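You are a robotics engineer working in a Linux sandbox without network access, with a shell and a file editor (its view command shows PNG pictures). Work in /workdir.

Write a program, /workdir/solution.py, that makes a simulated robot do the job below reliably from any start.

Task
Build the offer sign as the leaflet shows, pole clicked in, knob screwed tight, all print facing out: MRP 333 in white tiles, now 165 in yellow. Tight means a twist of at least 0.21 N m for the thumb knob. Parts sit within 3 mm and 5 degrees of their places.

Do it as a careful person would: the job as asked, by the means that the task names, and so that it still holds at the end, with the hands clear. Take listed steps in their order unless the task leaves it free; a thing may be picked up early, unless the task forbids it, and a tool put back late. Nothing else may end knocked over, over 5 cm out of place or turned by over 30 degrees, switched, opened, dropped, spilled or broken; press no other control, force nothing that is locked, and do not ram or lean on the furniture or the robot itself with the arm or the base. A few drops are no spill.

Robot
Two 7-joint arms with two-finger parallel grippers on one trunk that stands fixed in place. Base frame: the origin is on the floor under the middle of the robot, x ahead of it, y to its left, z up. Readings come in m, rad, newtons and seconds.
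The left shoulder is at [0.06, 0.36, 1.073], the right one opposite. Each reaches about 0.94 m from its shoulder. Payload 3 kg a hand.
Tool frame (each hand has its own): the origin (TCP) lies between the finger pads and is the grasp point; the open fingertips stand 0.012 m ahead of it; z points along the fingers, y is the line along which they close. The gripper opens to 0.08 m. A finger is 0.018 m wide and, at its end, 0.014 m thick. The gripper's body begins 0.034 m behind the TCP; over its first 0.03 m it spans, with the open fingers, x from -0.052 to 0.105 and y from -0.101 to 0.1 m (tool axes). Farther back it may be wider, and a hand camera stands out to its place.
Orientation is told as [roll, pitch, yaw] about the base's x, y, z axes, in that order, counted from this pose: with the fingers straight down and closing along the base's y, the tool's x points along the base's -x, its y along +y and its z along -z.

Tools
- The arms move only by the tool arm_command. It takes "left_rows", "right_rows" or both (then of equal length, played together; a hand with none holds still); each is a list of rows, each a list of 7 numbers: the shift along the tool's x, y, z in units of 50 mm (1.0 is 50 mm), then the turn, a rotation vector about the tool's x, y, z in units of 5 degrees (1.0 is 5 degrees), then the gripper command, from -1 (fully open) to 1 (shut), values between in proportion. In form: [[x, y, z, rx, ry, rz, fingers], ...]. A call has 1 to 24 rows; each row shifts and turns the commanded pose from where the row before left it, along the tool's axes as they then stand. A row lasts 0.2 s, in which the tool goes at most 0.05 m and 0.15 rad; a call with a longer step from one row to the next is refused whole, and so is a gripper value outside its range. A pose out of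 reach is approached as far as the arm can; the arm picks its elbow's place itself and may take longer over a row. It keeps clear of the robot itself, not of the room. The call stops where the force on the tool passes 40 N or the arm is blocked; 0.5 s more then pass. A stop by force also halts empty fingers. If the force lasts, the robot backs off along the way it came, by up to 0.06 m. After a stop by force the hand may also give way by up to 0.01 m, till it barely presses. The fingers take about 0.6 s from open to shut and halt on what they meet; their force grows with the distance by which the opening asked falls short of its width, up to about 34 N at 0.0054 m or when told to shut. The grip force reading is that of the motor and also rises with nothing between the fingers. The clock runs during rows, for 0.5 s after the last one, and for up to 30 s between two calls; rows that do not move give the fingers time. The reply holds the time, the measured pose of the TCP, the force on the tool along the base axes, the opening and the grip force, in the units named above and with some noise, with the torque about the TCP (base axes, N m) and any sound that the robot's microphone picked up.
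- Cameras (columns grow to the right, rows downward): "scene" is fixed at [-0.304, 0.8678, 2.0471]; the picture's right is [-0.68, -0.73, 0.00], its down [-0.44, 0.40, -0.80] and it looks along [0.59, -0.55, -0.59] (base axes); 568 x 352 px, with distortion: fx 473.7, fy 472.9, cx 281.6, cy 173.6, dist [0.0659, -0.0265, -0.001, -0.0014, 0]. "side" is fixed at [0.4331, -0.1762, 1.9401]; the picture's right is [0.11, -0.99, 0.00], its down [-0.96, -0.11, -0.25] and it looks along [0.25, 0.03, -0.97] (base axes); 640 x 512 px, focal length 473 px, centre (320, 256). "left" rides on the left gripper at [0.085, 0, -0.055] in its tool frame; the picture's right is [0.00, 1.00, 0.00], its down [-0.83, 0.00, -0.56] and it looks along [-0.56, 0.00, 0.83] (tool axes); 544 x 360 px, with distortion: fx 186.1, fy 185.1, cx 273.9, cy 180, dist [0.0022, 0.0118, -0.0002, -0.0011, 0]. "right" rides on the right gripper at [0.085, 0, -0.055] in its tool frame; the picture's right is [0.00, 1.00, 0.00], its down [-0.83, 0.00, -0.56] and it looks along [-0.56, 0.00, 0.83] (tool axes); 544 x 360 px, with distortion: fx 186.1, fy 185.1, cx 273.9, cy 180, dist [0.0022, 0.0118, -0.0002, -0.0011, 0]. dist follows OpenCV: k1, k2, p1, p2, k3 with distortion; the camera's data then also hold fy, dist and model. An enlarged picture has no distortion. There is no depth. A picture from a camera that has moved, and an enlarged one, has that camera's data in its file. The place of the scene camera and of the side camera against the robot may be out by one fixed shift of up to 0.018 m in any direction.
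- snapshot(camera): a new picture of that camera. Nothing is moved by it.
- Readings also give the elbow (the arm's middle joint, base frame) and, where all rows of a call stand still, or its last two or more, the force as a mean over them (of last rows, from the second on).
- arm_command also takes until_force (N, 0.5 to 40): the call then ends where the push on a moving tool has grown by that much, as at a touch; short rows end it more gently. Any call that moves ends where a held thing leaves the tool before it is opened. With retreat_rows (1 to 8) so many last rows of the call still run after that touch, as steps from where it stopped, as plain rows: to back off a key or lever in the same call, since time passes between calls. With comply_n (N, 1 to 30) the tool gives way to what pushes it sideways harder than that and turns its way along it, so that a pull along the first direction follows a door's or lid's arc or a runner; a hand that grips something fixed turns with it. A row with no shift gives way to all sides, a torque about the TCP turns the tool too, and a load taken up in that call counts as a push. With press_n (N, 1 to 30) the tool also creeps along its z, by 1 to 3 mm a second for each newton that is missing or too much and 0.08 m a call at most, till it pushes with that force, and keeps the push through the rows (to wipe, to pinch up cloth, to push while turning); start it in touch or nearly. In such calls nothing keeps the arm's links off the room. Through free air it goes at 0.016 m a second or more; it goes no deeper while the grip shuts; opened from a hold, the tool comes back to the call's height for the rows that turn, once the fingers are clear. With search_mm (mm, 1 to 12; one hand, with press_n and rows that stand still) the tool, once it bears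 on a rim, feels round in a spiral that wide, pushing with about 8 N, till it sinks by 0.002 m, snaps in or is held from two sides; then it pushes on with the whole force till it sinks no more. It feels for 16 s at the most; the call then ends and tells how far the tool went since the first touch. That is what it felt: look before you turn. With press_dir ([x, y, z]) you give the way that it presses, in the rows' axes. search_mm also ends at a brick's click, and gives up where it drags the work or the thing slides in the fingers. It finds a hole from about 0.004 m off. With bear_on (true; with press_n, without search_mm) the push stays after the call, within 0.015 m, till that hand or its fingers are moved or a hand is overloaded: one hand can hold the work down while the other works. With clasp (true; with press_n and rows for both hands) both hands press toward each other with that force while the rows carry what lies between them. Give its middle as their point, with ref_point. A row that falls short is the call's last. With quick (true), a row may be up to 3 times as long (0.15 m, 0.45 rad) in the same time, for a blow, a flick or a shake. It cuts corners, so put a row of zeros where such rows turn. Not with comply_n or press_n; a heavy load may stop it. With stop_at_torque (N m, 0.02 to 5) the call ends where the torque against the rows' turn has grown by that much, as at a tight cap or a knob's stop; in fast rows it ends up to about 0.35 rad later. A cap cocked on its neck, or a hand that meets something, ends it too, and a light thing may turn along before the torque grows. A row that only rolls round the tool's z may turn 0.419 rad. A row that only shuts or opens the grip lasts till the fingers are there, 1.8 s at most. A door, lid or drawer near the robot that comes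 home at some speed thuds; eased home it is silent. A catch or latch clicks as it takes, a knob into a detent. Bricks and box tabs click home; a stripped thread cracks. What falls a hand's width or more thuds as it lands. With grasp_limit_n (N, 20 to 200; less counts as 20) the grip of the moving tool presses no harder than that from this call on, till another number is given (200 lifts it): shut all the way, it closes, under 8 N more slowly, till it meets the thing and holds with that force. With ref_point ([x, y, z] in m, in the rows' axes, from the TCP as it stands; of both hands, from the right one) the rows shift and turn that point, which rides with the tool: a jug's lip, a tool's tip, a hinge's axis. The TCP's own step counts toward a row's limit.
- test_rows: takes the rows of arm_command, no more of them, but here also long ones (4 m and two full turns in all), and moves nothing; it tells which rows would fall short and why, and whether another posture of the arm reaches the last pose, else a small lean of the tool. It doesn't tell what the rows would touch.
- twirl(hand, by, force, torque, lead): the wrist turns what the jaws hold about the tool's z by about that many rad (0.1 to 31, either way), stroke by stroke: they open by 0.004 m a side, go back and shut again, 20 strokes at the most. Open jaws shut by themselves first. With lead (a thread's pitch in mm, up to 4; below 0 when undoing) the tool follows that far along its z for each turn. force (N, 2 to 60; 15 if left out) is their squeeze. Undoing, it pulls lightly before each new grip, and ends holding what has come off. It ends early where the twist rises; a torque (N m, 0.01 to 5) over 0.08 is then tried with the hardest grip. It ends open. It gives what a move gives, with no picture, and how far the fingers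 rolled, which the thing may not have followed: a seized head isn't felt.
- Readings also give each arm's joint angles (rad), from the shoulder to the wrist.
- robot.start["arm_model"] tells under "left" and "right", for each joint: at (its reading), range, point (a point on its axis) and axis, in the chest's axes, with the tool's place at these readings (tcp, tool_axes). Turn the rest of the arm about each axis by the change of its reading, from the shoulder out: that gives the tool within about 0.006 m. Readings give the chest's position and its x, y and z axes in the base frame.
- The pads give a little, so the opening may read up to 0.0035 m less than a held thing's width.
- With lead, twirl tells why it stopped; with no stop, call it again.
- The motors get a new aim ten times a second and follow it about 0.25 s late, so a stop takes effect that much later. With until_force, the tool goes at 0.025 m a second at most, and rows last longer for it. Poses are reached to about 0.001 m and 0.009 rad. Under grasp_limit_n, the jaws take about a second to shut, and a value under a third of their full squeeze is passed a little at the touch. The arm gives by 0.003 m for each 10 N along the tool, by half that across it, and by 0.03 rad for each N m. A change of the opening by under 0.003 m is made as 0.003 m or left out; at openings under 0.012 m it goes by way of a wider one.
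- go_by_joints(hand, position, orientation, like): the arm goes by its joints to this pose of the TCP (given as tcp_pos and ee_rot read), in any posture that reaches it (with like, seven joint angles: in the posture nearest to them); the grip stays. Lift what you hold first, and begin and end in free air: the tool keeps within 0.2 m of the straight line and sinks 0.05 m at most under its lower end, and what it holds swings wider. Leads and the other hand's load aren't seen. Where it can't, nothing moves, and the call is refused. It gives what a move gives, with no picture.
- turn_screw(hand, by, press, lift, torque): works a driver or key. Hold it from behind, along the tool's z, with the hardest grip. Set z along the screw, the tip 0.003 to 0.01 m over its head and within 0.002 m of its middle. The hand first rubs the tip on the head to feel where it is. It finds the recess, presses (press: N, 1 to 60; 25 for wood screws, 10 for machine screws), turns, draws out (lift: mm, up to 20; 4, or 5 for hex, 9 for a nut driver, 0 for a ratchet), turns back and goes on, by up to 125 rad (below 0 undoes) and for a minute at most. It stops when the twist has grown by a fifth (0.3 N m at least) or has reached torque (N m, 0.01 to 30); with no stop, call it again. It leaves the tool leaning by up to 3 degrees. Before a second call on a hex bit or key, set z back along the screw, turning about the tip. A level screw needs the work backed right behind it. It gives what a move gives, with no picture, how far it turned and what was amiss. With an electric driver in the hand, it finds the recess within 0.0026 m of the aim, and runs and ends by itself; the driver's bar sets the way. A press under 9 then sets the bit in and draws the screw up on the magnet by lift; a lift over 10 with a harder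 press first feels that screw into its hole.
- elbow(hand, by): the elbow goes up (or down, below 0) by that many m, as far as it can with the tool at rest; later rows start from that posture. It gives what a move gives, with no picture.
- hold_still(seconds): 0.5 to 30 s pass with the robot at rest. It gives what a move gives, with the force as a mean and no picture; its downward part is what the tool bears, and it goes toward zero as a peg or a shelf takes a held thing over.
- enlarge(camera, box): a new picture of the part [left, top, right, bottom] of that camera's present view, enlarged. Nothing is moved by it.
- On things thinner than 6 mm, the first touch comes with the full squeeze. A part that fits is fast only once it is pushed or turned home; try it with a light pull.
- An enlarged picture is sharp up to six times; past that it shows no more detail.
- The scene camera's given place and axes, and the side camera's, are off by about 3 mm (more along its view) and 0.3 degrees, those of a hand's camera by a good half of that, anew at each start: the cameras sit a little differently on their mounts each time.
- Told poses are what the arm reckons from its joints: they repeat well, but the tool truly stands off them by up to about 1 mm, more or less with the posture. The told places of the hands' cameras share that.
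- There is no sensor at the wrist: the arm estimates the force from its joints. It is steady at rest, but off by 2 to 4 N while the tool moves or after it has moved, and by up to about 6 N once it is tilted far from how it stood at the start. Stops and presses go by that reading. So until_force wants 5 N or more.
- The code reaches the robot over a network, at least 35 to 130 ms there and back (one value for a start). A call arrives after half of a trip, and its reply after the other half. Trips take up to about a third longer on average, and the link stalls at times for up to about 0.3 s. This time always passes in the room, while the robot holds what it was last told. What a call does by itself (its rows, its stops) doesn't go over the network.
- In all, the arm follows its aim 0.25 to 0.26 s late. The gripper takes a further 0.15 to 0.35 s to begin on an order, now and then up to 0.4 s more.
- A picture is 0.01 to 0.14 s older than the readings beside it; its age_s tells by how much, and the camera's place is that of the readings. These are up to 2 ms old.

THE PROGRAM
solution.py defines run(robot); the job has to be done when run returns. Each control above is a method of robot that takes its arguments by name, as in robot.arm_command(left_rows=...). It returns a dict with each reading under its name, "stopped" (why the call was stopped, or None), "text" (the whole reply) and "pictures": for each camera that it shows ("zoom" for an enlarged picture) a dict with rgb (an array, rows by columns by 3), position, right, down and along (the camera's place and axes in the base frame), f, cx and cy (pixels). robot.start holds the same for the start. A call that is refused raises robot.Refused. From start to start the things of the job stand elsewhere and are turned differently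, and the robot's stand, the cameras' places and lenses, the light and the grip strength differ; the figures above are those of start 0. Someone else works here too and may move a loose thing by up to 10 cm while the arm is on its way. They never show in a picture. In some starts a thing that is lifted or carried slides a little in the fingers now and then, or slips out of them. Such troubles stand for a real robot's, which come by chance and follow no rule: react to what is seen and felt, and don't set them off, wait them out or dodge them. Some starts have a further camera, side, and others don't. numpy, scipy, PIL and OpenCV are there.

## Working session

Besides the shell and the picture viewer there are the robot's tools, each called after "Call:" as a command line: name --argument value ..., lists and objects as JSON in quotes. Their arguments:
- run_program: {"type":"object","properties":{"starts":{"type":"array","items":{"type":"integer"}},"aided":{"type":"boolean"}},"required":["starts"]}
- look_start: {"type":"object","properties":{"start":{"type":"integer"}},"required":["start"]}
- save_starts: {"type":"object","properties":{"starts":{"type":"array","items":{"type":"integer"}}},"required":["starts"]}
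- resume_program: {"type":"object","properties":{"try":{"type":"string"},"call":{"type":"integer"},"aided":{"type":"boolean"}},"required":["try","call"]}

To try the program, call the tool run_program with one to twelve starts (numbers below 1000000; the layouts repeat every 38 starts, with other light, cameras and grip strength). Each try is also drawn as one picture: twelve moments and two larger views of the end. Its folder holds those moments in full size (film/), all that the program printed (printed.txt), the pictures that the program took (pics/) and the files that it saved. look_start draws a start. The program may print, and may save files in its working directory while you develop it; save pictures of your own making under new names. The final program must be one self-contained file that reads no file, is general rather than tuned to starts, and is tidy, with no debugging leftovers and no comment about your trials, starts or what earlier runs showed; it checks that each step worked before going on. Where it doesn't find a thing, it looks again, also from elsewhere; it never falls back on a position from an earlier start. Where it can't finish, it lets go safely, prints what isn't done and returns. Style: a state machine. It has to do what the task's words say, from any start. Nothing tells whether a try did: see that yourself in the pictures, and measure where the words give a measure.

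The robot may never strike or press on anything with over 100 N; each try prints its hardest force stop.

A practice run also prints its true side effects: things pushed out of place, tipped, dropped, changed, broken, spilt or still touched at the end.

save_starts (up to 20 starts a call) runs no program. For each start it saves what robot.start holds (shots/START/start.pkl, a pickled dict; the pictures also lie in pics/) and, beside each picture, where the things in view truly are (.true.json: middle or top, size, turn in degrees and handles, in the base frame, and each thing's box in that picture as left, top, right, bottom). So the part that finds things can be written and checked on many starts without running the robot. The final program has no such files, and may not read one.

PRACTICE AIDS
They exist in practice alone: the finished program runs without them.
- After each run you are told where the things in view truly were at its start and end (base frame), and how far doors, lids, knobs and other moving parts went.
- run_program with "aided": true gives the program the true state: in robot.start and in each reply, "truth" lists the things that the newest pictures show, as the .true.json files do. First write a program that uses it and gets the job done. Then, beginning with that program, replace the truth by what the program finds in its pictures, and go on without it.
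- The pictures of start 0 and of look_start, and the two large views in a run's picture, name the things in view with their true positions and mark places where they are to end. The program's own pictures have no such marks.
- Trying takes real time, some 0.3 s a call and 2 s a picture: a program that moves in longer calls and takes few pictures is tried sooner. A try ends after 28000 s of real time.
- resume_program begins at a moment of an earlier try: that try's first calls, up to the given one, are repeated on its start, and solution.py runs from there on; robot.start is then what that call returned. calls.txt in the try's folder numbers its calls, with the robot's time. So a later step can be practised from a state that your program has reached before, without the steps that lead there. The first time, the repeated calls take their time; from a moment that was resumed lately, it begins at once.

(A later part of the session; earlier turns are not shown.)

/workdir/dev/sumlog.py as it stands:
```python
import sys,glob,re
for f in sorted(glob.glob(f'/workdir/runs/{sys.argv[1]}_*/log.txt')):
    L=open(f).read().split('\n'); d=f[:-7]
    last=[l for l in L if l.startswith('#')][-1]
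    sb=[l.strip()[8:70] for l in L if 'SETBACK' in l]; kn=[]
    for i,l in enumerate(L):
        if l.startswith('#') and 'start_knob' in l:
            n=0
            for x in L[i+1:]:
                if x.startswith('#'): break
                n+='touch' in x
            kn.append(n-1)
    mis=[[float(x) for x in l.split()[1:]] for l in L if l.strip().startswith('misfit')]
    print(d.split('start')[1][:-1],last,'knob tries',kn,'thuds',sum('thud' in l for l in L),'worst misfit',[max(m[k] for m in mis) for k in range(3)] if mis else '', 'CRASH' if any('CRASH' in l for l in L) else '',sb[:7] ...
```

Call:
run_program --starts '[161,167,174,178,179,181,182,184,186,187,188,189]' --aided true

```text
start 161: the program ran to its end; ended at 3333 s after 1278 calls; force stops 0; side effects: none; picture: runs/039_start161/film.png
truly, at the start (base frame, m): sign foot middle [0.772, -0.116, 0.9], turned -83.0 degrees; sign frame middle [0.768, -0.366, 0.944], turned -92.0 degrees; name plate middle [0.651, -0.314, 0.906], turned -92.0 degrees; offer disc middle [0.667, -0.425, 0.929], turned -92.0 degrees; white number three tile middle [0.652, 0.299, 0.905], turned -90.0 degrees; white number three tile middle [0.652, 0.185, 0.905], turned -90.0 degrees; white number three tile middle [0.652, 0.071, 0.905], turned -90.0 degrees; yellow number one tile middle [0.708, 0.185, 0.914], turned -90.0 degrees; yellow number six tile middle [0.708, 0.071, 0.914], turned -90.0 degrees; yellow number five tile middle [0.708, 0.299, 0.914], turned -90.0 degrees; sign pole middle [0.8, -0.507, 0.974], turned -92.0 degrees; thumb knob middle [0.692, -0.506, 0.896], turned -36.0 degrees; white number eight tile middle [0.652, 0.242, 0.905], turned -90.0 degrees; yellow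 number seven tile middle [0.708, 0.242, 0.914], turned -90.0 degrees; white number two tile middle [0.652, 0.128, 0.905], turned -90.0 degrees; yellow number eight tile middle [0.708, 0.128, 0.914], turned -90.0 degrees
truly, at the end (base frame, m): sign foot middle [0.736, -0.118, 0.9], turned -82.0 degrees; sign frame middle [0.649, -0.674, 0.936], turned 105.0 degrees; name plate middle [0.651, -0.314, 0.906], turned -92.0 degrees; offer disc middle [0.667, -0.425, 0.929], turned -92.0 degrees; white number three tile middle [0.652, 0.299, 0.905], turned -90.0 degrees; white number three tile middle [0.652, 0.185, 0.905], turned -90.0 degrees; white number three tile middle [0.652, 0.071, 0.905], turned -90.0 degrees; yellow number one tile middle [0.708, 0.185, 0.914], turned -90.0 degrees; yellow number six tile middle [0.708, 0.071, 0.914], turned -90.0 degrees; yellow number five tile middle [0.708, 0.299, 0.914], turned -90.0 degrees; sign pole middle [0.943, -0.356, 0.884], turned -41.0 degrees; thumb knob middle [0.692, -0.506, 0.896], turned -36.0 degrees
truly, parts that move: spray bottle trigger turns from 0 (shut) to 20 (open) degrees: -0 at the start, -0 to -0 on the way, -0 at the end
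Setback: the right arm was stopped: stopped in row 5 (right hand): the held thing left the tool; the commanded pose is now the measured one.
Setback: no hand can bring the pole to its place.
Setback: no hand can bring the pole to its place.
Setback: no hand can bring the pole to its place.
Setback: the pole is not where it was.
Setback: no hand can bring the pole to its place.
Setback: no hand can bring the pole to its place.
Setback: no hand can bring the pole to its place.
The pole is nowhere to be seen.
Not done: pole clicked into the foot; frame on the pole; knob screwed tight; yellow 1 in the now row; yellow 6 in the now row; yellow 5 in the now row; white 3 in the MRP row; white 3 in the MRP row; white 3 in the MRP row; name plate in the frame; disc in the frame.

start 167: the program ran to its end; ended at 1022 s after 608 calls; force stops 0; side effects: none; picture: runs/039_start167/film.png
truly, at the start (base frame, m): sign foot middle [0.666, 0.04, 0.9], turned -76.0 degrees; sign frame middle [0.714, -0.203, 0.944], turned -90.0 degrees; name plate middle [0.595, -0.155, 0.906], turned -90.0 degrees; offer disc middle [0.615, -0.265, 0.929], turned -90.0 degrees; white number three tile middle [0.602, 0.449, 0.905], turned -90.0 degrees; white number three tile middle [0.602, 0.335, 0.905], turned -90.0 degrees; white number three tile middle [0.602, 0.221, 0.905], turned -90.0 degrees; yellow number one tile middle [0.658, 0.335, 0.914], turned -90.0 degrees; yellow number six tile middle [0.658, 0.221, 0.914], turned -90.0 degrees; yellow number five tile middle [0.658, 0.449, 0.914], turned -90.0 degrees; sign pole middle [0.75, -0.343, 0.974], turned -90.0 degrees; thumb knob middle [0.828, -0.251, 0.888], turned -159.0 degrees; white number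 two tile middle [0.602, 0.278, 0.905], turned -90.0 degrees; white number eight tile middle [0.602, 0.392, 0.905], turned -90.0 degrees; sign parts holder middle [0.67, -0.225, 0.895], turned -90.0 degrees; price card middle [0.916, -0.355, 1.215], turned -90.0 degrees
truly, at the end (base frame, m): sign foot middle [0.666, 0.04, 0.9], turned -76.0 degrees; sign frame middle [0.677, 0.042, 1.003], turned -75.0 degrees; name plate middle [0.676, 0.087, 1.071], turned -75.0 degrees; offer disc middle [0.704, -0.018, 1.094], turned -74.0 degrees; white number three tile middle [0.665, 0.034, 1.028], turned -75.0 degrees; white number three tile middle [0.675, -0.003, 1.028], turned -75.0 degrees; white number three tile middle [0.685, -0.039, 1.028], turned -75.0 degrees; yellow number one tile middle [0.636, 0.051, 0.977], turned -75.0 degrees; yellow number six tile middle [0.649, 0.005, 0.977], turned -75.0 degrees; yellow number five tile middle [0.661, -0.041, 0.977], turned -75.0 degrees; sign pole middle [0.707, 0.05, 0.979], turned -75.0 degrees; thumb knob middle [0.707, 0.05, 1.073], turned 178.0 degrees; white number eight tile middle [0.602, 0.391, 0.905], turned -90.0 degrees; yellow number seven tile middle [0.658, 0.391, 0.914], turned -90.0 degrees; white number two tile middle [0.601, 0.278, 0.905], turned -90.0 degrees; number tile holder middle [0.629, 0.334, 0.887], turned -90.0 degrees
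truly, parts that move: spray bottle trigger turns from 0 (shut) to 20 (open) degrees: -0 at the start, -0 to -0 on the way, -0 at the end
Setback: the pole did not go in.
Setback: the left arm was stopped: stopped in row 8 (left hand): the held thing left the tool; the commanded pose is now the measured one.
Setback: the right arm fell short.
Setback: the right arm fell short.
Setback: the right arm fell short.
Setback: the disc did not go in.
The sign is built.

start 174: the program ran to its end; ended at 778 s after 576 calls; force stops 0; side effects: none; picture: runs/039_start174/film.png
truly, at the start (base frame, m): sign foot middle [0.709, 0.022, 0.9], turned -91.0 degrees; sign frame middle [0.714, -0.203, 0.944], turned -90.0 degrees; name plate middle [0.595, -0.155, 0.906], turned -90.0 degrees; offer disc middle [0.615, -0.265, 0.929], turned -90.0 degrees; white number three tile middle [0.602, 0.449, 0.905], turned -90.0 degrees; white number three tile middle [0.602, 0.335, 0.905], turned -90.0 degrees; white number three tile middle [0.602, 0.221, 0.905], turned -90.0 degrees; yellow number one tile middle [0.658, 0.335, 0.914], turned -90.0 degrees; yellow number six tile middle [0.658, 0.221, 0.914], turned -90.0 degrees; yellow number five tile middle [0.658, 0.449, 0.914], turned -90.0 degrees; sign pole middle [0.75, -0.343, 0.974], turned -90.0 degrees; thumb knob middle [0.607, -0.415, 0.888], turned -152.0 degrees; yellow number eight tile middle [0.658, 0.278, 0.914], turned -90.0 degrees; white number two tile middle [0.602, 0.278, 0.905], turned -90.0 degrees; yellow number seven tile middle [0.658, 0.392, 0.914], turned -90.0 degrees; white number eight tile middle [0.602, 0.392, 0.905], turned -90.0 degrees
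truly, at the end (base frame, m): sign foot middle [0.689, 0.024, 0.9], turned -91.0 degrees; sign frame middle [0.718, -0.147, 0.908], turned -94.0 degrees; name plate middle [0.595, -0.155, 0.906], turned -90.0 degrees; offer disc middle [0.58, -0.527, 0.878], turned -60.0 degrees; white number three tile middle [0.602, 0.449, 0.905], turned -90.0 degrees; white number three tile middle [0.602, 0.335, 0.905], turned -90.0 degrees; white number three tile middle [0.602, 0.221, 0.905], turned -90.0 degrees; yellow number one tile middle [0.658, 0.335, 0.914], turned -90.0 degrees; yellow number six tile middle [0.658, 0.221, 0.914], turned -90.0 degrees; yellow number five tile middle [0.658, 0.449, 0.914], turned -90.0 degrees; sign pole middle [0.731, 0.023, 0.979], turned -91.0 degrees; thumb knob middle [0.607, -0.415, 0.888], turned -152.0 degrees; white number eight tile middle [0.602, 0.392, 0.905], turned -90.0 degrees; yellow number seven tile middle [0.658, 0.392, 0.914], turned -90.0 degrees; white number two tile middle [0.602, 0.278, 0.905], turned -90.0 degrees; number tile holder middle [0.63, 0.335, 0.887], turned -90.0 degrees
Setback: the right arm was stopped: stopped in row 3 (right hand): the held thing left the tool; the commanded pose is now the measured one.
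Not done: frame on the pole; knob screwed tight; yellow 1 in the now row; yellow 6 in the now row; yellow 5 in the now row; white 3 in the MRP row; white 3 in the MRP row; white 3 in the MRP row; name plate in the frame; disc in the frame.

start 178: the program ran to its end; ended at 815 s after 468 calls; force stops 0; side effects: none; picture: runs/039_start178/film.png
truly, at the start (base frame, m): sign foot middle [0.761, -0.075, 0.9], turned -89.0 degrees; sign frame middle [0.764, -0.303, 0.944], turned -90.0 degrees; name plate middle [0.645, -0.255, 0.906], turned -90.0 degrees; offer disc middle [0.665, -0.365, 0.929], turned -90.0 degrees; white number three tile middle [0.652, 0.349, 0.905], turned -90.0 degrees; white number three tile middle [0.652, 0.235, 0.905], turned -90.0 degrees; white number three tile middle [0.652, 0.121, 0.905], turned -90.0 degrees; yellow number one tile middle [0.708, 0.235, 0.914], turned -90.0 degrees; yellow number six tile middle [0.708, 0.121, 0.914], turned -90.0 degrees; yellow number five tile middle [0.708, 0.349, 0.914], turned -90.0 degrees; sign pole middle [0.8, -0.443, 0.974], turned -90.0 degrees; thumb knob middle [0.641, -0.508, 0.888], turned -118.0 degrees; white number two tile middle [0.652, 0.178, 0.905], turned -90.0 degrees; white number eight tile middle [0.652, 0.292, 0.905], turned -90.0 degrees; yellow number eight tile middle [0.708, 0.178, 0.914], turned -90.0 degrees; yellow number seven tile middle [0.708, 0.292, 0.914], turned -90.0 degrees
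truly, at the end (base frame, m): sign foot middle [0.722, -0.076, 0.9], turned -89.0 degrees; sign frame middle [0.733, -0.076, 1.003], turned -89.0 degrees; name plate middle [0.743, -0.031, 1.071], turned -89.0 degrees; offer disc middle [0.745, -0.141, 1.094], turned -88.0 degrees; white number three tile middle [0.72, -0.081, 1.028], turned -89.0 degrees; white number three tile middle [0.721, -0.119, 1.028], turned -88.0 degrees; white number three tile middle [0.722, -0.157, 1.028], turned -89.0 degrees; yellow number one tile middle [0.695, -0.058, 0.977], turned -89.0 degrees; yellow number six tile middle [0.696, -0.106, 0.977], turned -89.0 degrees; yellow number five tile middle [0.697, -0.154, 0.977], turned -89.0 degrees; sign pole middle [0.764, -0.075, 0.979], turned -89.0 degrees; thumb knob middle [0.764, -0.075, 1.073], turned -114.0 degrees; white number eight tile middle [0.652, 0.292, 0.905], turned -90.0 degrees
truly, parts that move: spray bottle trigger turns from 0 (shut) to 20 (open) degrees: -0 at the start, -0 to -0 on the way, -0 at the end
The sign is built.

start 179: the program ran to its end; ended at 775 s after 448 calls; force stops 0; side effects: none; picture: runs/039_start179/film.png
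truly, at the start (base frame, m): sign foot middle [0.632, -0.063, 0.9], turned -91.0 degrees; sign frame middle [0.667, -0.337, 0.944], turned -91.0 degrees; name plate middle [0.549, -0.287, 0.906], turned -91.0 degrees; offer disc middle [0.567, -0.397, 0.929], turned -91.0 degrees; white number three tile middle [0.552, 0.349, 0.905], turned -90.0 degrees; white number three tile middle [0.552, 0.235, 0.905], turned -90.0 degrees; white number three tile middle [0.552, 0.121, 0.905], turned -90.0 degrees; yellow number one tile middle [0.608, 0.235, 0.914], turned -90.0 degrees; yellow number six tile middle [0.608, 0.121, 0.914], turned -90.0 degrees; yellow number five tile middle [0.608, 0.349, 0.914], turned -90.0 degrees; sign pole middle [0.701, -0.478, 0.974], turned -91.0 degrees; thumb knob middle [0.829, -0.372, 0.888], turned -119.0 degrees; yellow number seven tile middle [0.608, 0.292, 0.914], turned -90.0 degrees; white number eight tile middle [0.552, 0.292, 0.905], turned -90.0 degrees; yellow number eight tile middle [0.608, 0.178, 0.914], turned -90.0 degrees; white number two tile middle [0.552, 0.178, 0.905], turned -90.0 degrees
truly, at the end (base frame, m): sign foot middle [0.633, -0.063, 0.9], turned -91.0 degrees; sign frame middle [0.644, -0.063, 1.003], turned -92.0 degrees; name plate middle [0.656, -0.02, 1.071], turned -92.0 degrees; offer disc middle [0.653, -0.129, 1.094], turned -91.0 degrees; white number three tile middle [0.63, -0.068, 1.028], turned -92.0 degrees; white number three tile middle [0.629, -0.106, 1.028], turned -92.0 degrees; white number three tile middle [0.629, -0.143, 1.028], turned -92.0 degrees; yellow number one tile middle [0.607, -0.043, 0.977], turned -92.0 degrees; yellow number six tile middle [0.605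, -0.09, 0.977], turned -92.0 degrees; yellow number five tile middle [0.604, -0.139, 0.977], turned -92.0 degrees; sign pole middle [0.675, -0.063, 0.979], turned -1.0 degrees; thumb knob middle [0.675, -0.064, 1.073], turned -78.0 degrees; white number eight tile middle [0.553, 0.291, 0.905], turned -90.0 degrees; yellow number seven tile middle [0.609, 0.291, 0.914], turned -90.0 degrees; sign parts holder middle [0.627, -0.36, 0.895], turned -92.0 degrees; number tile holder middle [0.581, 0.234, 0.887], turned -90.0 degrees
The sign is built.

start 181: the program ran to its end; ended at 925 s after 543 calls; force stops 0; side effects: none; picture: runs/039_start181/film.png
truly, at the start (base frame, m): sign foot middle [0.757, -0.066, 0.9], turned -91.0 degrees; sign frame middle [0.814, -0.303, 0.944], turned -90.0 degrees; name plate middle [0.695, -0.255, 0.906], turned -90.0 degrees; offer disc middle [0.715, -0.365, 0.929], turned -90.0 degrees; white number three tile middle [0.702, 0.349, 0.905], turned -90.0 degrees; white number three tile middle [0.702, 0.235, 0.905], turned -90.0 degrees; white number three tile middle [0.702, 0.121, 0.905], turned -90.0 degrees; yellow number one tile middle [0.758, 0.235, 0.914], turned -90.0 degrees; yellow number six tile middle [0.758, 0.121, 0.914], turned -90.0 degrees; yellow number five tile middle [0.758, 0.349, 0.914], turned -90.0 degrees; sign pole middle [0.85, -0.443, 0.974], turned -90.0 degrees; thumb knob middle [0.784, -0.593, 0.888], turned -92.0 degrees; white number two tile middle [0.702, 0.178, 0.905], turned -90.0 degrees; white number eight tile middle [0.702, 0.292, 0.905], turned -90.0 degrees; yellow number eight tile middle [0.758, 0.178, 0.914], turned -90.0 degrees; yellow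 number seven tile middle [0.758, 0.292, 0.914], turned -90.0 degrees
truly, at the end (base frame, m): sign foot middle [0.716, -0.071, 0.9], turned -89.0 degrees; sign frame middle [0.727, -0.071, 1.003], turned -89.0 degrees; name plate middle [0.737, -0.026, 1.071], turned -88.0 degrees; offer disc middle [0.739, -0.137, 1.094], turned -88.0 degrees; white number three tile middle [0.714, -0.076, 1.028], turned -88.0 degrees; white number three tile middle [0.715, -0.114, 1.028], turned -88.0 degrees; white number three tile middle [0.716, -0.152, 1.028], turned -89.0 degrees; yellow number one tile middle [0.689, -0.052, 0.977], turned -89.0 degrees; yellow number six tile middle [0.691, -0.1, 0.977], turned -89.0 degrees; yellow number five tile middle [0.692, -0.149, 0.977], turned -89.0 degrees; sign pole middle [0.758, -0.07, 0.979], turned 1.0 degrees; thumb knob middle [0.758, -0.07, 1.073], turned -53.0 degrees
truly, parts that move: spray bottle trigger turns from 0 (shut) to 20 (open) degrees: -0 at the start, -0 to -0 on the way, -0 at the end
The sign is built.

start 182: the program ran to its end; ended at 828 s after 487 calls; force stops 0; side effects: none; picture: runs/039_start182/film.png
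truly, at the start (base frame, m): sign foot middle [0.66, 0.086, 0.9], turned -76.0 degrees; sign frame middle [0.714, -0.153, 0.944], turned -90.0 degrees; name plate middle [0.595, -0.105, 0.906], turned -90.0 degrees; offer disc middle [0.615, -0.215, 0.929], turned -90.0 degrees; white number three tile middle [0.602, 0.499, 0.905], turned -90.0 degrees; white number three tile middle [0.602, 0.385, 0.905], turned -90.0 degrees; white number three tile middle [0.602, 0.271, 0.905], turned -90.0 degrees; yellow number one tile middle [0.658, 0.385, 0.914], turned -90.0 degrees; yellow number six tile middle [0.658, 0.271, 0.914], turned -90.0 degrees; yellow number five tile middle [0.658, 0.499, 0.914], turned -90.0 degrees; sign pole middle [0.75, -0.293, 0.974], turned -90.0 degrees; thumb knob middle [0.638, -0.305, 0.896], turned 15.0 degrees; sign parts holder middle [0.67, -0.175, 0.895], turned -90.0 degrees; white number two tile middle [0.602, 0.328, 0.905], turned -90.0 degrees; sponge middle [0.835, -0.11, 0.892]; white number eight tile middle [0.602, 0.442, 0.905], turned -90.0 degrees
truly, at the end (base frame, m): sign foot middle [0.661, 0.086, 0.9], turned -76.0 degrees; sign frame middle [0.671, 0.088, 1.003], turned -77.0 degrees; name plate middle [0.671, 0.133, 1.071], turned -77.0 degrees; offer disc middle [0.697, 0.026, 1.094], turned -76.0 degrees; white number three tile middle [0.659, 0.08, 1.028], turned -77.0 degrees; white number three tile middle [0.668, 0.043, 1.028], turned -77.0 degrees; white number three tile middle [0.677, 0.007, 1.028], turned -77.0 degrees; yellow number one tile middle [0.63, 0.099, 0.977], turned -77.0 degrees; yellow number six tile middle [0.642, 0.051, 0.976], turned -77.0 degrees; yellow number five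 tile middle [0.653, 0.005, 0.976], turned -77.0 degrees; sign pole middle [0.701, 0.095, 0.979], turned -166.0 degrees; thumb knob middle [0.701, 0.095, 1.073], turned 8.0 degrees; white number eight tile middle [0.602, 0.442, 0.905], turned -90.0 degrees; yellow number seven tile middle [0.658, 0.442, 0.914], turned -90.0 degrees; white number two tile middle [0.602, 0.328, 0.905], turned -90.0 degrees; number tile holder middle [0.63, 0.385, 0.887], turned -90.0 degrees
truly, parts that move: spray bottle trigger turns from 0 (shut) to 20 (open) degrees: -0 at the start, -0 to -0 on the way, -0 at the end
The sign is built.

start 184: the program ran to its end; ended at 1019 s after 597 calls; force stops 0; side effects: none; picture: runs/039_start184/film.png
truly, at the start (base frame, m): sign foot middle [0.755, 0.046, 0.9], turned -94.0 degrees; sign frame middle [0.814, -0.203, 0.944], turned -90.0 degrees; name plate middle [0.695, -0.155, 0.906], turned -90.0 degrees; offer disc middle [0.715, -0.265, 0.929], turned -90.0 degrees; white number three tile middle [0.702, 0.449, 0.905], turned -90.0 degrees; white number three tile middle [0.702, 0.335, 0.905], turned -90.0 degrees; white number three tile middle [0.702, 0.221, 0.905], turned -90.0 degrees; yellow number one tile middle [0.758, 0.335, 0.914], turned -90.0 degrees; yellow number six tile middle [0.758, 0.221, 0.914], turned -90.0 degrees; yellow number five tile middle [0.758, 0.449, 0.914], turned -90.0 degrees; sign pole middle [0.85, -0.343, 0.974], turned -90.0 degrees; thumb knob middle [0.643, -0.287, 0.888], turned -50.0 degrees; sign parts holder middle [0.77, -0.225, 0.895], turned -90.0 degrees; white number two tile middle [0.702, 0.278, 0.905], turned -90.0 degrees; white number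 eight tile middle [0.702, 0.392, 0.905], turned -90.0 degrees; yellow number eight tile middle [0.758, 0.278, 0.914], turned -90.0 degrees
truly, at the end (base frame, m): sign foot middle [0.704, 0.054, 0.9], turned -91.0 degrees; sign frame middle [0.715, 0.054, 1.003], turned -92.0 degrees; name plate middle [0.727, 0.097, 1.071], turned -92.0 degrees; offer disc middle [0.725, -0.013, 1.094], turned -92.0 degrees; white number three tile middle [0.702, 0.049, 1.028], turned -92.0 degrees; white number three tile middle [0.701, 0.011, 1.028], turned -92.0 degrees; white number three tile middle [0.699, -0.027, 1.028], turned -92.0 degrees; yellow number one tile middle [0.678, 0.074, 0.977], turned -92.0 degrees; yellow number six tile middle [0.677, 0.027, 0.977], turned -92.0 degrees; yellow number five tile middle [0.676, -0.021, 0.977], turned -92.0 degrees; sign pole middle [0.746, 0.053, 0.979], turned -92.0 degrees; thumb knob middle [0.746, 0.053, 1.073], turned -38.0 degrees; white number eight tile middle [0.702, 0.392, 0.905], turned -90.0 degrees
Setback: the foot is not where it was.
The sign is built.

start 186: the program ran to its end; ended at 1068 s after 558 calls; force stops 0; side effects: none; picture: runs/039_start186/film.png
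truly, at the start (base frame, m): sign foot middle [0.64, 0.0, 0.9], turned -90.0 degrees; sign frame middle [0.649, -0.232, 0.944], turned 90.0 degrees; name plate middle [0.542, -0.218, 0.906], turned -90.0 degrees; offer disc middle [0.562, -0.328, 0.929], turned -90.0 degrees; white number three tile middle [0.552, 0.399, 0.905], turned -90.0 degrees; white number three tile middle [0.552, 0.285, 0.905], turned -90.0 degrees; white number three tile middle [0.552, 0.171, 0.905], turned -90.0 degrees; yellow number one tile middle [0.608, 0.285, 0.914], turned -90.0 degrees; yellow number six tile middle [0.608, 0.171, 0.914], turned -90.0 degrees; yellow number five tile middle [0.608, 0.399, 0.914], turned -90.0 degrees; sign pole middle [0.696, -0.407, 0.974], turned -90.0 degrees; thumb knob middle [0.503, 0.03, 0.888], turned 65.0 degrees; yellow number seven tile middle [0.608, 0.342, 0.914], turned -90.0 degrees; white number eight tile middle [0.552, 0.342, 0.905], turned -90.0 degrees; yellow number eight tile middle [0.608, 0.228, 0.914], turned -90.0 degrees; offer sign leaflet middle [0.777, 0.346, 1.009], turned -79.0 degrees
truly, at the end (base frame, m): sign foot middle [0.64, 0.0, 0.9], turned -90.0 degrees; sign frame middle [0.651, 0.0, 1.003], turned -90.0 degrees; name plate middle [0.662, 0.043, 1.071], turned -90.0 degrees; offer disc middle [0.662, -0.067, 1.094], turned -91.0 degrees; white number three tile middle [0.638, -0.005, 1.028], turned -90.0 degrees; white number three tile middle [0.638, -0.044, 1.028], turned -90.0 degrees; white number three tile middle [0.638, -0.081, 1.028], turned -90.0 degrees; yellow number one tile middle [0.614, 0.019, 0.977], turned -90.0 degrees; yellow number six tile middle [0.614, -0.029, 0.977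], turned -90.0 degrees; yellow number five tile middle [0.615, -0.078, 0.977], turned -90.0 degrees; sign pole middle [0.682, 0.0, 0.979], turned 0.0 degrees; thumb knob middle [0.682, 0.0, 1.073], turned 60.0 degrees; white number eight tile middle [0.552, 0.342, 0.905], turned -90.0 degrees; yellow number seven tile middle [0.608, 0.342, 0.914], turned -90.0 degrees; number tile holder middle [0.58, 0.285, 0.887], turned -90.0 degrees; white number two tile middle [0.552, 0.228, 0.905], turned -90.0 degrees
truly, parts that move: spray bottle trigger turns from 0 (shut) to 20 (open) degrees: -0 at the start, -0 to -0 on the way, -0 at the end
The sign is built.

start 187: the program ran to its end; ended at 910 s after 540 calls; force stops 0; side effects: none; picture: runs/039_start187/film.png
truly, at the start (base frame, m): sign foot middle [0.773, -0.111, 0.9], turned -84.0 degrees; sign frame middle [0.769, -0.367, 0.944], turned -92.0 degrees; name plate middle [0.651, -0.315, 0.906], turned -92.0 degrees; offer disc middle [0.668, -0.426, 0.929], turned -92.0 degrees; white number three tile middle [0.652, 0.299, 0.905], turned -90.0 degrees; white number three tile middle [0.652, 0.185, 0.905], turned -90.0 degrees; white number three tile middle [0.652, 0.071, 0.905], turned -90.0 degrees; yellow number one tile middle [0.708, 0.185, 0.914], turned -90.0 degrees; yellow number six tile middle [0.708, 0.071, 0.914], turned -90.0 degrees; yellow number five tile middle [0.708, 0.299, 0.914], turned -90.0 degrees; sign pole middle [0.8, -0.508, 0.974], turned -92.0 degrees; thumb knob middle [0.613, -0.176, 0.888], turned 68.0 degrees; white number two tile middle [0.652, 0.128, 0.905], turned -90.0 degrees; yellow number eight tile middle [0.708, 0.128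, 0.914], turned -90.0 degrees; white number eight tile middle [0.652, 0.242, 0.905], turned -90.0 degrees; yellow number seven tile middle [0.708, 0.242, 0.914], turned -90.0 degrees
truly, at the end (base frame, m): sign foot middle [0.727, -0.113, 0.9], turned -84.0 degrees; sign frame middle [0.737, -0.112, 1.003], turned -84.0 degrees; name plate middle [0.744, -0.067, 1.071], turned -84.0 degrees; offer disc middle [0.753, -0.177, 1.094], turned -84.0 degrees; white number three tile middle [0.732, -0.194, 1.028], turned -85.0 degrees; white number three tile middle [0.729, -0.156, 1.028], turned -84.0 degrees; white number three tile middle [0.724, -0.118, 1.028], turned -84.0 degrees; yellow number one tile middle [0.7, -0.096, 0.977], turned -84.0 degrees; yellow number six tile middle [0.703, -0.144, 0.977], turned -84.0 degrees; yellow number five tile middle [0.708, -0.193, 0.977], turned -84.0 degrees; sign pole middle [0.768, -0.109, 0.979], turned -84.0 degrees; thumb knob middle [0.768, -0.109, 1.073], turned 69.0 degrees
truly, parts that move: spray bottle trigger turns from 0 (shut) to 20 (open) degrees: -0 at the start, -0 to -0 on the way, -0 at the end
Setback: the white tile did not go in.
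Setback: the white tile did not go in.
The sign is built.

start 188: the program ran to its end; ended at 767 s after 434 calls; force stops 0; side effects: none; picture: runs/039_start188/film.png
truly, at the start (base frame, m): sign foot middle [0.644, -0.052, 0.9], turned -89.0 degrees; sign frame middle [0.674, -0.278, 0.944], turned -91.0 degrees; name plate middle [0.555, -0.229, 0.906], turned -91.0 degrees; offer disc middle [0.574, -0.339, 0.929], turned -91.0 degrees; white number three tile middle [0.552, 0.349, 0.905], turned -90.0 degrees; white number three tile middle [0.552, 0.235, 0.905], turned -90.0 degrees; white number three tile middle [0.552, 0.121, 0.905], turned -90.0 degrees; yellow number one tile middle [0.608, 0.235, 0.914], turned -90.0 degrees; yellow number six tile middle [0.608, 0.121, 0.914], turned -90.0 degrees; yellow number five tile middle [0.608, 0.349, 0.914], turned -90.0 degrees; sign pole middle [0.709, -0.418, 0.974], turned -91.0 degrees; thumb knob middle [0.665, -0.493, 0.888], turned -148.0 degrees; price card middle [0.866, -0.455, 1.215], turned -90.0 degrees; price card middle [0.866, 0.339, 1.214], turned -90.0 degrees; yellow number seven tile middle [0.608, 0.292, 0.914], turned -90.0 degrees; sign parts holder middle [0.63, -0.3, 0.895], turned -91.0 degrees
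truly, at the end (base frame, m): sign foot middle [0.644, -0.052, 0.9], turned -89.0 degrees; sign frame middle [0.654, -0.052, 1.003], turned -89.0 degrees; name plate middle [0.665, -0.008, 1.071], turned -89.0 degrees; offer disc middle [0.665, -0.118, 1.094], turned -90.0 degrees; white number three tile middle [0.641, -0.057, 1.028], turned -89.0 degrees; white number three tile middle [0.642, -0.095, 1.028], turned -89.0 degrees; white number three tile middle [0.642, -0.133, 1.028], turned -89.0 degrees; yellow number one tile middle [0.617, -0.034, 0.977], turned -89.0 degrees; yellow number six tile middle [0.617, -0.082, 0.977], turned -89.0 degrees; yellow number five tile middle [0.618, -0.129, 0.977], turned -89.0 degrees; sign pole middle [0.686, -0.052, 0.979], turned 1.0 degrees; thumb knob middle [0.686, -0.052, 1.073], turned -131.0 degrees; white number eight tile middle [0.552, 0.293, 0.905], turned -90.0 degrees; yellow number seven tile middle [0.608, 0.293, 0.914], turned -90.0 degrees; sign parts holder middle [0.627, -0.299, 0.895], turned -90.0 degrees; number tile holder middle [0.58, 0.235, 0.887], turned -90.0 degrees
truly, parts that move: spray bottle trigger turns from 0 (shut) to 20 (open) degrees: -0 at the start, -0 to -0 on the way, -0 at the end
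The sign is built.

start 189: the program ran to its end; ended at 855 s after 443 calls; force stops 0; side effects: none; picture: runs/039_start189/film.png
truly, at the start (base frame, m): sign foot middle [0.606, -0.075, 0.9], turned -87.0 degrees; sign frame middle [0.664, -0.303, 0.944], turned -90.0 degrees; name plate middle [0.545, -0.255, 0.906], turned -90.0 degrees; offer disc middle [0.565, -0.365, 0.929], turned -90.0 degrees; white number three tile middle [0.552, 0.349, 0.905], turned -90.0 degrees; white number three tile middle [0.552, 0.235, 0.905], turned -90.0 degrees; white number three tile middle [0.552, 0.121, 0.905], turned -90.0 degrees; yellow number one tile middle [0.608, 0.235, 0.914], turned -90.0 degrees; yellow number six tile middle [0.608, 0.121, 0.914], turned -90.0 degrees; yellow number five tile middle [0.608, 0.349, 0.914], turned -90.0 degrees; sign pole middle [0.7, -0.443, 0.974], turned -90.0 degrees; thumb knob middle [0.522, -0.523, 0.888], turned -163.0 degrees; white number two tile middle [0.552, 0.178, 0.905], turned -90.0 degrees; white number eight tile middle [0.552, 0.292, 0.905], turned -90.0 degrees; yellow number eight tile middle [0.608, 0.178, 0.914], turned -90.0 degrees; yellow number seven tile middle [0.608, 0.292, 0.914], turned -90.0 degrees
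truly, at the end (base frame, m): sign foot middle [0.606, -0.075, 0.9], turned -87.0 degrees; sign frame middle [0.616, -0.075, 1.003], turned -88.0 degrees; name plate middle [0.545, -0.255, 0.906], turned -90.0 degrees; offer disc middle [0.565, -0.365, 0.929], turned -90.0 degrees; white number three tile middle [0.552, 0.349, 0.905], turned -90.0 degrees; white number three tile middle [0.552, 0.235, 0.905], turned -90.0 degrees; white number three tile middle [0.553, 0.121, 0.905], turned -90.0 degrees; yellow number one tile middle [0.579, -0.058, 0.977], turned -88.0 degrees; yellow number six tile middle [0.525, 0.057, 0.907], turned -90.0 degrees; yellow number five tile middle [0.608, 0.349, 0.914], turned -90.0 degrees; sign pole middle [0.648, -0.074, 0.979], turned 2.0 degrees; thumb knob middle [0.648, -0.074, 1.073], turned -123.0 degrees; white number eight tile middle [0.552, 0.292, 0.905], turned -90.0 degrees; yellow number seven tile middle [0.608, 0.292, 0.914], turned -90.0 degrees; sign parts holder middle [0.62, -0.325, 0.895], turned -90.0 degrees; number tile holder middle [0.58, 0.235, 0.887], turned -90.0 degrees
truly, parts that move: spray bottle trigger turns from 0 (shut) to 20 (open) degrees: -0 at the start, -0 to -0 on the way, -0 at the end
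Setback: the yellow tile did not go in.
Setback: the yellow tile did not go in.
Setback: the yellow tile did not go in.
Setback: the yellow tile did not go in.
Setback: the yellow tile did not go in.
Setback: the yellow tile did not go in.
Setback: the yellow tile did not go in.
Setback: the yellow tile did not go in.
Setback: the yellow tile did not go in.
Setback: the yellow tile did not go in.
Setback: the yellow tile did not go in.
Setback: the yellow tile did not go in.
Setback: the yellow tile did not go in.
Not done: yellow 6 in the now row; yellow 5 in the now row; white 3 in the MRP row; white 3 in the MRP row; white 3 in the MRP row; name plate in the frame; disc in the frame.
```

```bash
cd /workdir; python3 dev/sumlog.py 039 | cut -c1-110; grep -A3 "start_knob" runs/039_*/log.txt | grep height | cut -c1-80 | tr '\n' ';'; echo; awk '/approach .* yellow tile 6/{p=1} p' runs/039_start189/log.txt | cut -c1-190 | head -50
```

```text
161 #1277 3324s/3530s finish  knob tries [] thuds 0 worst misfit   ['the right arm was stopped: stopped in row
167 #607 1018s/1252s finish  knob tries [-1] thuds 0 worst misfit [2.7, 0.5, 1.7]  ['the pole did not go in he
174 #575 775s/889s finish  knob tries [] thuds 0 worst misfit [1.1, -0.5, 1.1]  ['the right arm was stopped: s
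178 #467 810s/1038s finish  knob tries [-1] thuds 0 worst misfit [2.8, 0.9, 1.2]  []  The sign is built.
179 #447 770s/1009s finish  knob tries [-1] thuds 0 worst misfit [2.0, 1.1, 2.0]  []  The sign is built.
181 #539 905s/1133s finish  knob tries [0] thuds 0 worst misfit [2.2, 1.1, 1.4]  []  The sign is built.
182 #486 823s/1053s finish  knob tries [-1] thuds 0 worst misfit [1.7, 0.5, 1.4]  []  The sign is built.
184 #596 1014s/1253s finish  knob tries [0] thuds 0 worst misfit [1.5, 0.6, 1.0]  ['the foot is not where it w
186 #557 1063s/1282s finish  knob tries [-1] thuds 0 worst misfit [1.7, 1.2, 2.4]  []  The sign is built.
187 #539 905s/1143s finish  knob tries [-1] thuds 0 worst misfit [2.0, 0.6, 1.8]  ['the white tile did not go 
188 #433 762s/979s finish  knob tries [-1] thuds 0 worst misfit [1.5, 0.6, 1.7]  []  The sign is built.
189 #441 850s/1185s finish  knob tries [-1] thuds 0 worst misfit [1.1, 0.7, 1.0]  ['the yellow tile did not go
runs/039_start167/log.txt-      height 6.5 [-0.7 -3.5  0.5];runs/039_start178/log.txt-      height 5.9 [-0.8 -0.3  1.6];runs/039_start179/log.txt-      height 6.6 [-4.6 -2.3  6.2];runs/039_start181/log.txt-      height 8.3 [-1.8 -1.9  0.1];runs/039_start182/log.txt-      height 6.6 [5.1 1.8 2.8];runs/039_start184/log.txt-      height 7.6 [-0.1  1.1  0.1];runs/039_start186/log.txt-      height 5.7 [0.3 0.6 2.3];runs/039_start187/log.txt-      height 6.6 [-0.5  0.7  0.8];runs/039_start188/log.txt-      height 6.2 [ 0.8 -2.2  4.1];runs/039_start189/log.txt-      height 6.1 [1.  0.5 4.4];
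#192 455s/698s approach left yellow tile 6 lean 0 cost 2.59 -> tile rack
      o044 fit yellow tile 0.84 moved [ 1.4 -0.   0.2] 1.1deg  err [1.3 0.8 0.4] h1 tilt0 
      o045 fit yellow tile 0.79 moved [-0.3 -0.2  0.2] 0.7deg  err [1.  0.6 0.6] h0 tilt0 
#200 466s/705s grasp 
      gap 3.2
#208 473s/712s carry 
      way [[114, 29, 87], [114, 29, 177], [0, 28, 177], [0, 28, 97]]
#211 479s/720s align 
      o046 fit tile rack 0.54 moved [ 1.5 -0.2  0. ] 0.1deg  err [1.2 0.6 0.4] h0 tilt0 
      o047 side 0.66 bias [ 1.   0.6 -0.6] span 273 slant 67 yaw 51
      o048 held yellow tile 2 0.71/0.73/0.69 moved [-0.5 -0.3  0.9] 1.2deg  err [0.8 0.6 0.2] h-1 tilt0
#221 490s/734s insert 
       left arm_command #222 ['stopped in row 4 (left hand): touch; the commanded pose now '] [-1.3, -0.7, 1.2] 0.0032
   SETBACK the yellow tile did not go in height 16.7
#222 491s/735s recover 
      replan False tile rack cost 1.69
#225 494s/739s carry 
      way [[0, 30, 94], [0, 30, 96]]
#228 503s/749s align 
      o049 fit tile rack 0.56 moved [ 0. -0.  0.] 0.0deg  err [1.2 0.6 0.4] h0 tilt0 
      o050 side 0.66 bias [ 0.7  0.6 -0.8] span 274 slant 67 yaw 52
      o051 held yellow tile 2 0.73/0.74/0.66 moved [ 0.3 -0.4 -0.7] 0.3deg  err [0.5 0.3 0.9] h-1 tilt1
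#238 514s/761s insert 
       left arm_command #239 ['stopped in row 5 (left hand): touch; the commanded pose now '] [-0.5, -1.0, 1.5] 0.0032
   SETBACK the yellow tile did not go in height 15.9
#239 515s/763s recover 
      replan False tile rack cost 2.29
#242 518s/766s carry 
      way [[1, 30, 94], [0, 30, 96]]
#245 528s/778s align 
      o052 fit tile rack 0.57 moved [-0.2 -0.   0.2] 0.0deg  err [1.  0.6 0.6] h0 tilt0 
      o053 side 0.67 bias [ 0.5  0.6 -0.8] span 275 slant 66 yaw 53
      o054 held yellow tile 2 0.71/0.72/0.66 moved [-0.2 -0.6  0.3] 0.2deg  err [ 0.  -0.6  1.2] h-1 tilt1
#254 538s/789s insert 
       left arm_command #255 ['stopped in row 4 (left hand): touch; the commanded pose now '] [-1.5, -0.1, 0.9] 0.0032
   SETBACK the yellow tile did not go in height 16.1
#255 539s/790s recover 
      replan True tile rack cost 2.69
#258 542s/794s carry 
      way [[-1, 30, 94], [-1, 30, 176], [113, 30, 176], [113, 30, 96]]
#263 555s/806s align 
      o055 fit tile rack 0.61 moved [ 0.1 -0.2  0.1] 0.0deg  err [1.1 0.4 0.7] h0 tilt0 
      o056 side 0.63 bias [ 0.9 -0.3  0. ] span 275 slant 67 yaw 52
      o057 held yellow tile 2 0.63/0.64/0.63 moved [ 0.  -1.2  1.5] 0.2deg  err [ 0.1 -1.4  1.6] h-1 tilt1
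#272 565s/818s insert 
       left arm_command #273 ['stopped in row 4 (left hand): touch; the commanded pose now '] [-0.7, -0.5, 0.7] 0.0032
   SETBACK the yellow tile did not go in height 17.2
#273 567s/820s recover 
      replan True tile rack cost 2.88
#276 570s/823s carry 
```

```bash
cd /workdir && python3 mont.py v/m.png 2 1.0 runs/039_start189/o048_held_yellow_tile.jpg runs/039_start189/o051_held_yellow_tile.jpg 2>/dev/null || ls runs/039_start189 | grep o04; grep -B8 "did not go in" runs/039_start187/log.txt runs/039_start167/log.txt | cut -c1-200 | sed 's/runs.039_start//'; sed -n 1,128p src/30_parts.py | grep -n "SLOT\|def add_slot" ; grep -A12 "def add_slot" src/30_parts.py
```

```text
187/log.txt-      gap 28.8
187/log.txt-#401 728s/944s carry 
187/log.txt-      way [[-114, -34, 77], [-112, -9, 135], [-38, -22, 127], [334, -40, 111], [397, -14, 216], [380, 47, 208]]
187/log.txt-#406 738s/958s align 
187/log.txt-      o081 fit frame 0.33 moved [-1.3  1.5  0.9] 0.8deg  err [-1.   1.1 -0.1] h-1 tilt0 
187/log.txt-      o082 held white tile 1 0.69/0.69/0.65 moved [ 0.1 -0.5 -0.1] 0.3deg  err [-0.9 -0.3  0.5] h-0 tilt0
187/log.txt-#414 744s/964s insert 
187/log.txt-       left arm_command #415 ['stopped in row 5 (left hand): touch; the commanded pose now '] [0.0, -3.3, 0.5] 0.0288
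187/log.txt:   SETBACK the white tile did not go in height 14.6
--
187/log.txt-#419 750s/972s carry 
187/log.txt-      way [[377, 44, 217], [378, 45, 208]]
187/log.txt-#420 752s/975s align 
187/log.txt-      o083 fit frame 0.32 moved [ 0.1 -0.5  0.6] 0.6deg  err [-1.2  0.7 -0.4] h-2 tilt0 
187/log.txt-      o084 side 0.36 bias [-2.4  1.2 -0.1] span 325 slant 81 yaw 66
187/log.txt-      o085 held white tile 2 0.64/0.65/0.63 moved [-1.2  0.3  0.2] 0.4deg  err [-2.2 -0.2  0.7] h-1 tilt0
187/log.txt-#430 762s/988s insert 
187/log.txt-       left arm_command #431 ['stopped in row 5 (left hand): touch; the commanded pose now '] [1.8, -2.4, -1.9] 0.0288
187/log.txt:   SETBACK the white tile did not go in height 14.4
--
167/log.txt-#64 111s/346s carry 
167/log.txt-      way [[679, 121, 201], [685, 43, 282], [378, 48, 260], [284, 77, 221]]
167/log.txt-#67 119s/357s align 
167/log.txt-      o019 fit foot 0.57 moved [ 0.  -0.4 -0.2] 0.1deg  err [ 0.6  0.1 -0.4] h0 tilt0 
167/log.txt-      o020 side 0.53 bias [-0.3 -0.6 -2. ] span 290 slant 68 yaw -65
167/log.txt-      o021 held pole 2 0.46/0.47/0.54 moved [ 0.3 -1.4 -3.5] 1.7deg  err [-1.1  0.6 15.5] h-0 tilt2
167/log.txt-#78 130s/374s insert 
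167/log.txt-       right arm_command #79 ['stopped in row 5 (right hand): touch; the commanded pose now'] [0.4, 0.5, -3.8] 0.0156
167/log.txt:   SETBACK the pole did not go in height 37.8
--
167/log.txt-#564 969s/1183s carry 
167/log.txt-      way [[605, -14, 100], [558, 42, 108], [498, 76, 205], [390, 85, 296], [360, 77, 272]]
167/log.txt-#568 976s/1192s align 
167/log.txt-      o103 fit frame 0.38 moved [-0.9  3.1  0.5] 0.3deg  err [-0.8  1.7  0.1] h0 tilt0 
167/log.txt-      o104 side 0.73 bias [0.3 1.4 0.1] span 275 slant 79 yaw -10
167/log.txt-      o105 held disc 2 0.63/0.64/0.62 moved [ 0.3 -0.4 -0.7] 0.3deg  err [-0.2  1.8  0.6] h0 tilt0
167/log.txt-#578 985s/1206s insert 
167/log.txt-       right arm_command #579 ['stopped in row 7 (right hand): touch; the commanded pose now'] [1.1, -0.5, -2.9] 0.0043
167/log.txt:   SETBACK the disc did not go in height 14.7
10:SLOT_DEPTH, SOCKET_DEPTH, THREAD_PITCH = 15.5, 30.0, 1.0
11:YELLOW_SLOTS = [(29.1 + 47.8 * index, -68.0, 4.0) for index in (-1, 0, 1)]
12:WHITE_SLOTS = [(43.0 + 37.9 * index, -44.0, 64.0) for index in (-1, 0, 1)]
13:PLATE_SLOT, DISC_SLOT = (-43.7, -20.1, 105.5), (65.9, -20.1, 105.5)
26:def add_slot(shape, place, width):
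28:    half, rim = width / 2, floor + SLOT_DEPTH
70:    for places, width in ((YELLOW_SLOTS, 40), (WHITE_SLOTS, 30), ([PLATE_SLOT], 110), ([DISC_SLOT], 30)):
105:        shape.paint(colour, (3.5 - half, half - 3.5), (y, y), (SLOT_DEPTH + 4, height - 4), (2, 1, 4))
def add_slot(shape, place, width):
    x, y, floor = place
    half, rim = width / 2, floor + SLOT_DEPTH
    shape.box((x - half - 2.6, x + half + 2.6), (y - 5.2, y + 5.2), (floor, rim), edges=False)
    shape.rectangle((x, y, rim), half + 3.2, 5.2, 3.0)
    shape.rectangle((x, y, rim), half + 1.9, 3.9, 2.3)


def make_foot():
    shape = Shape(4.0)
    shape.box((-94.7, 94.7), (-106.7, 22.7), (0.3, 11.7))
    shape.spacing = 1.5
    shape.post((0, 0), 13.2, 13.2, 4.0, 12, 48)
```

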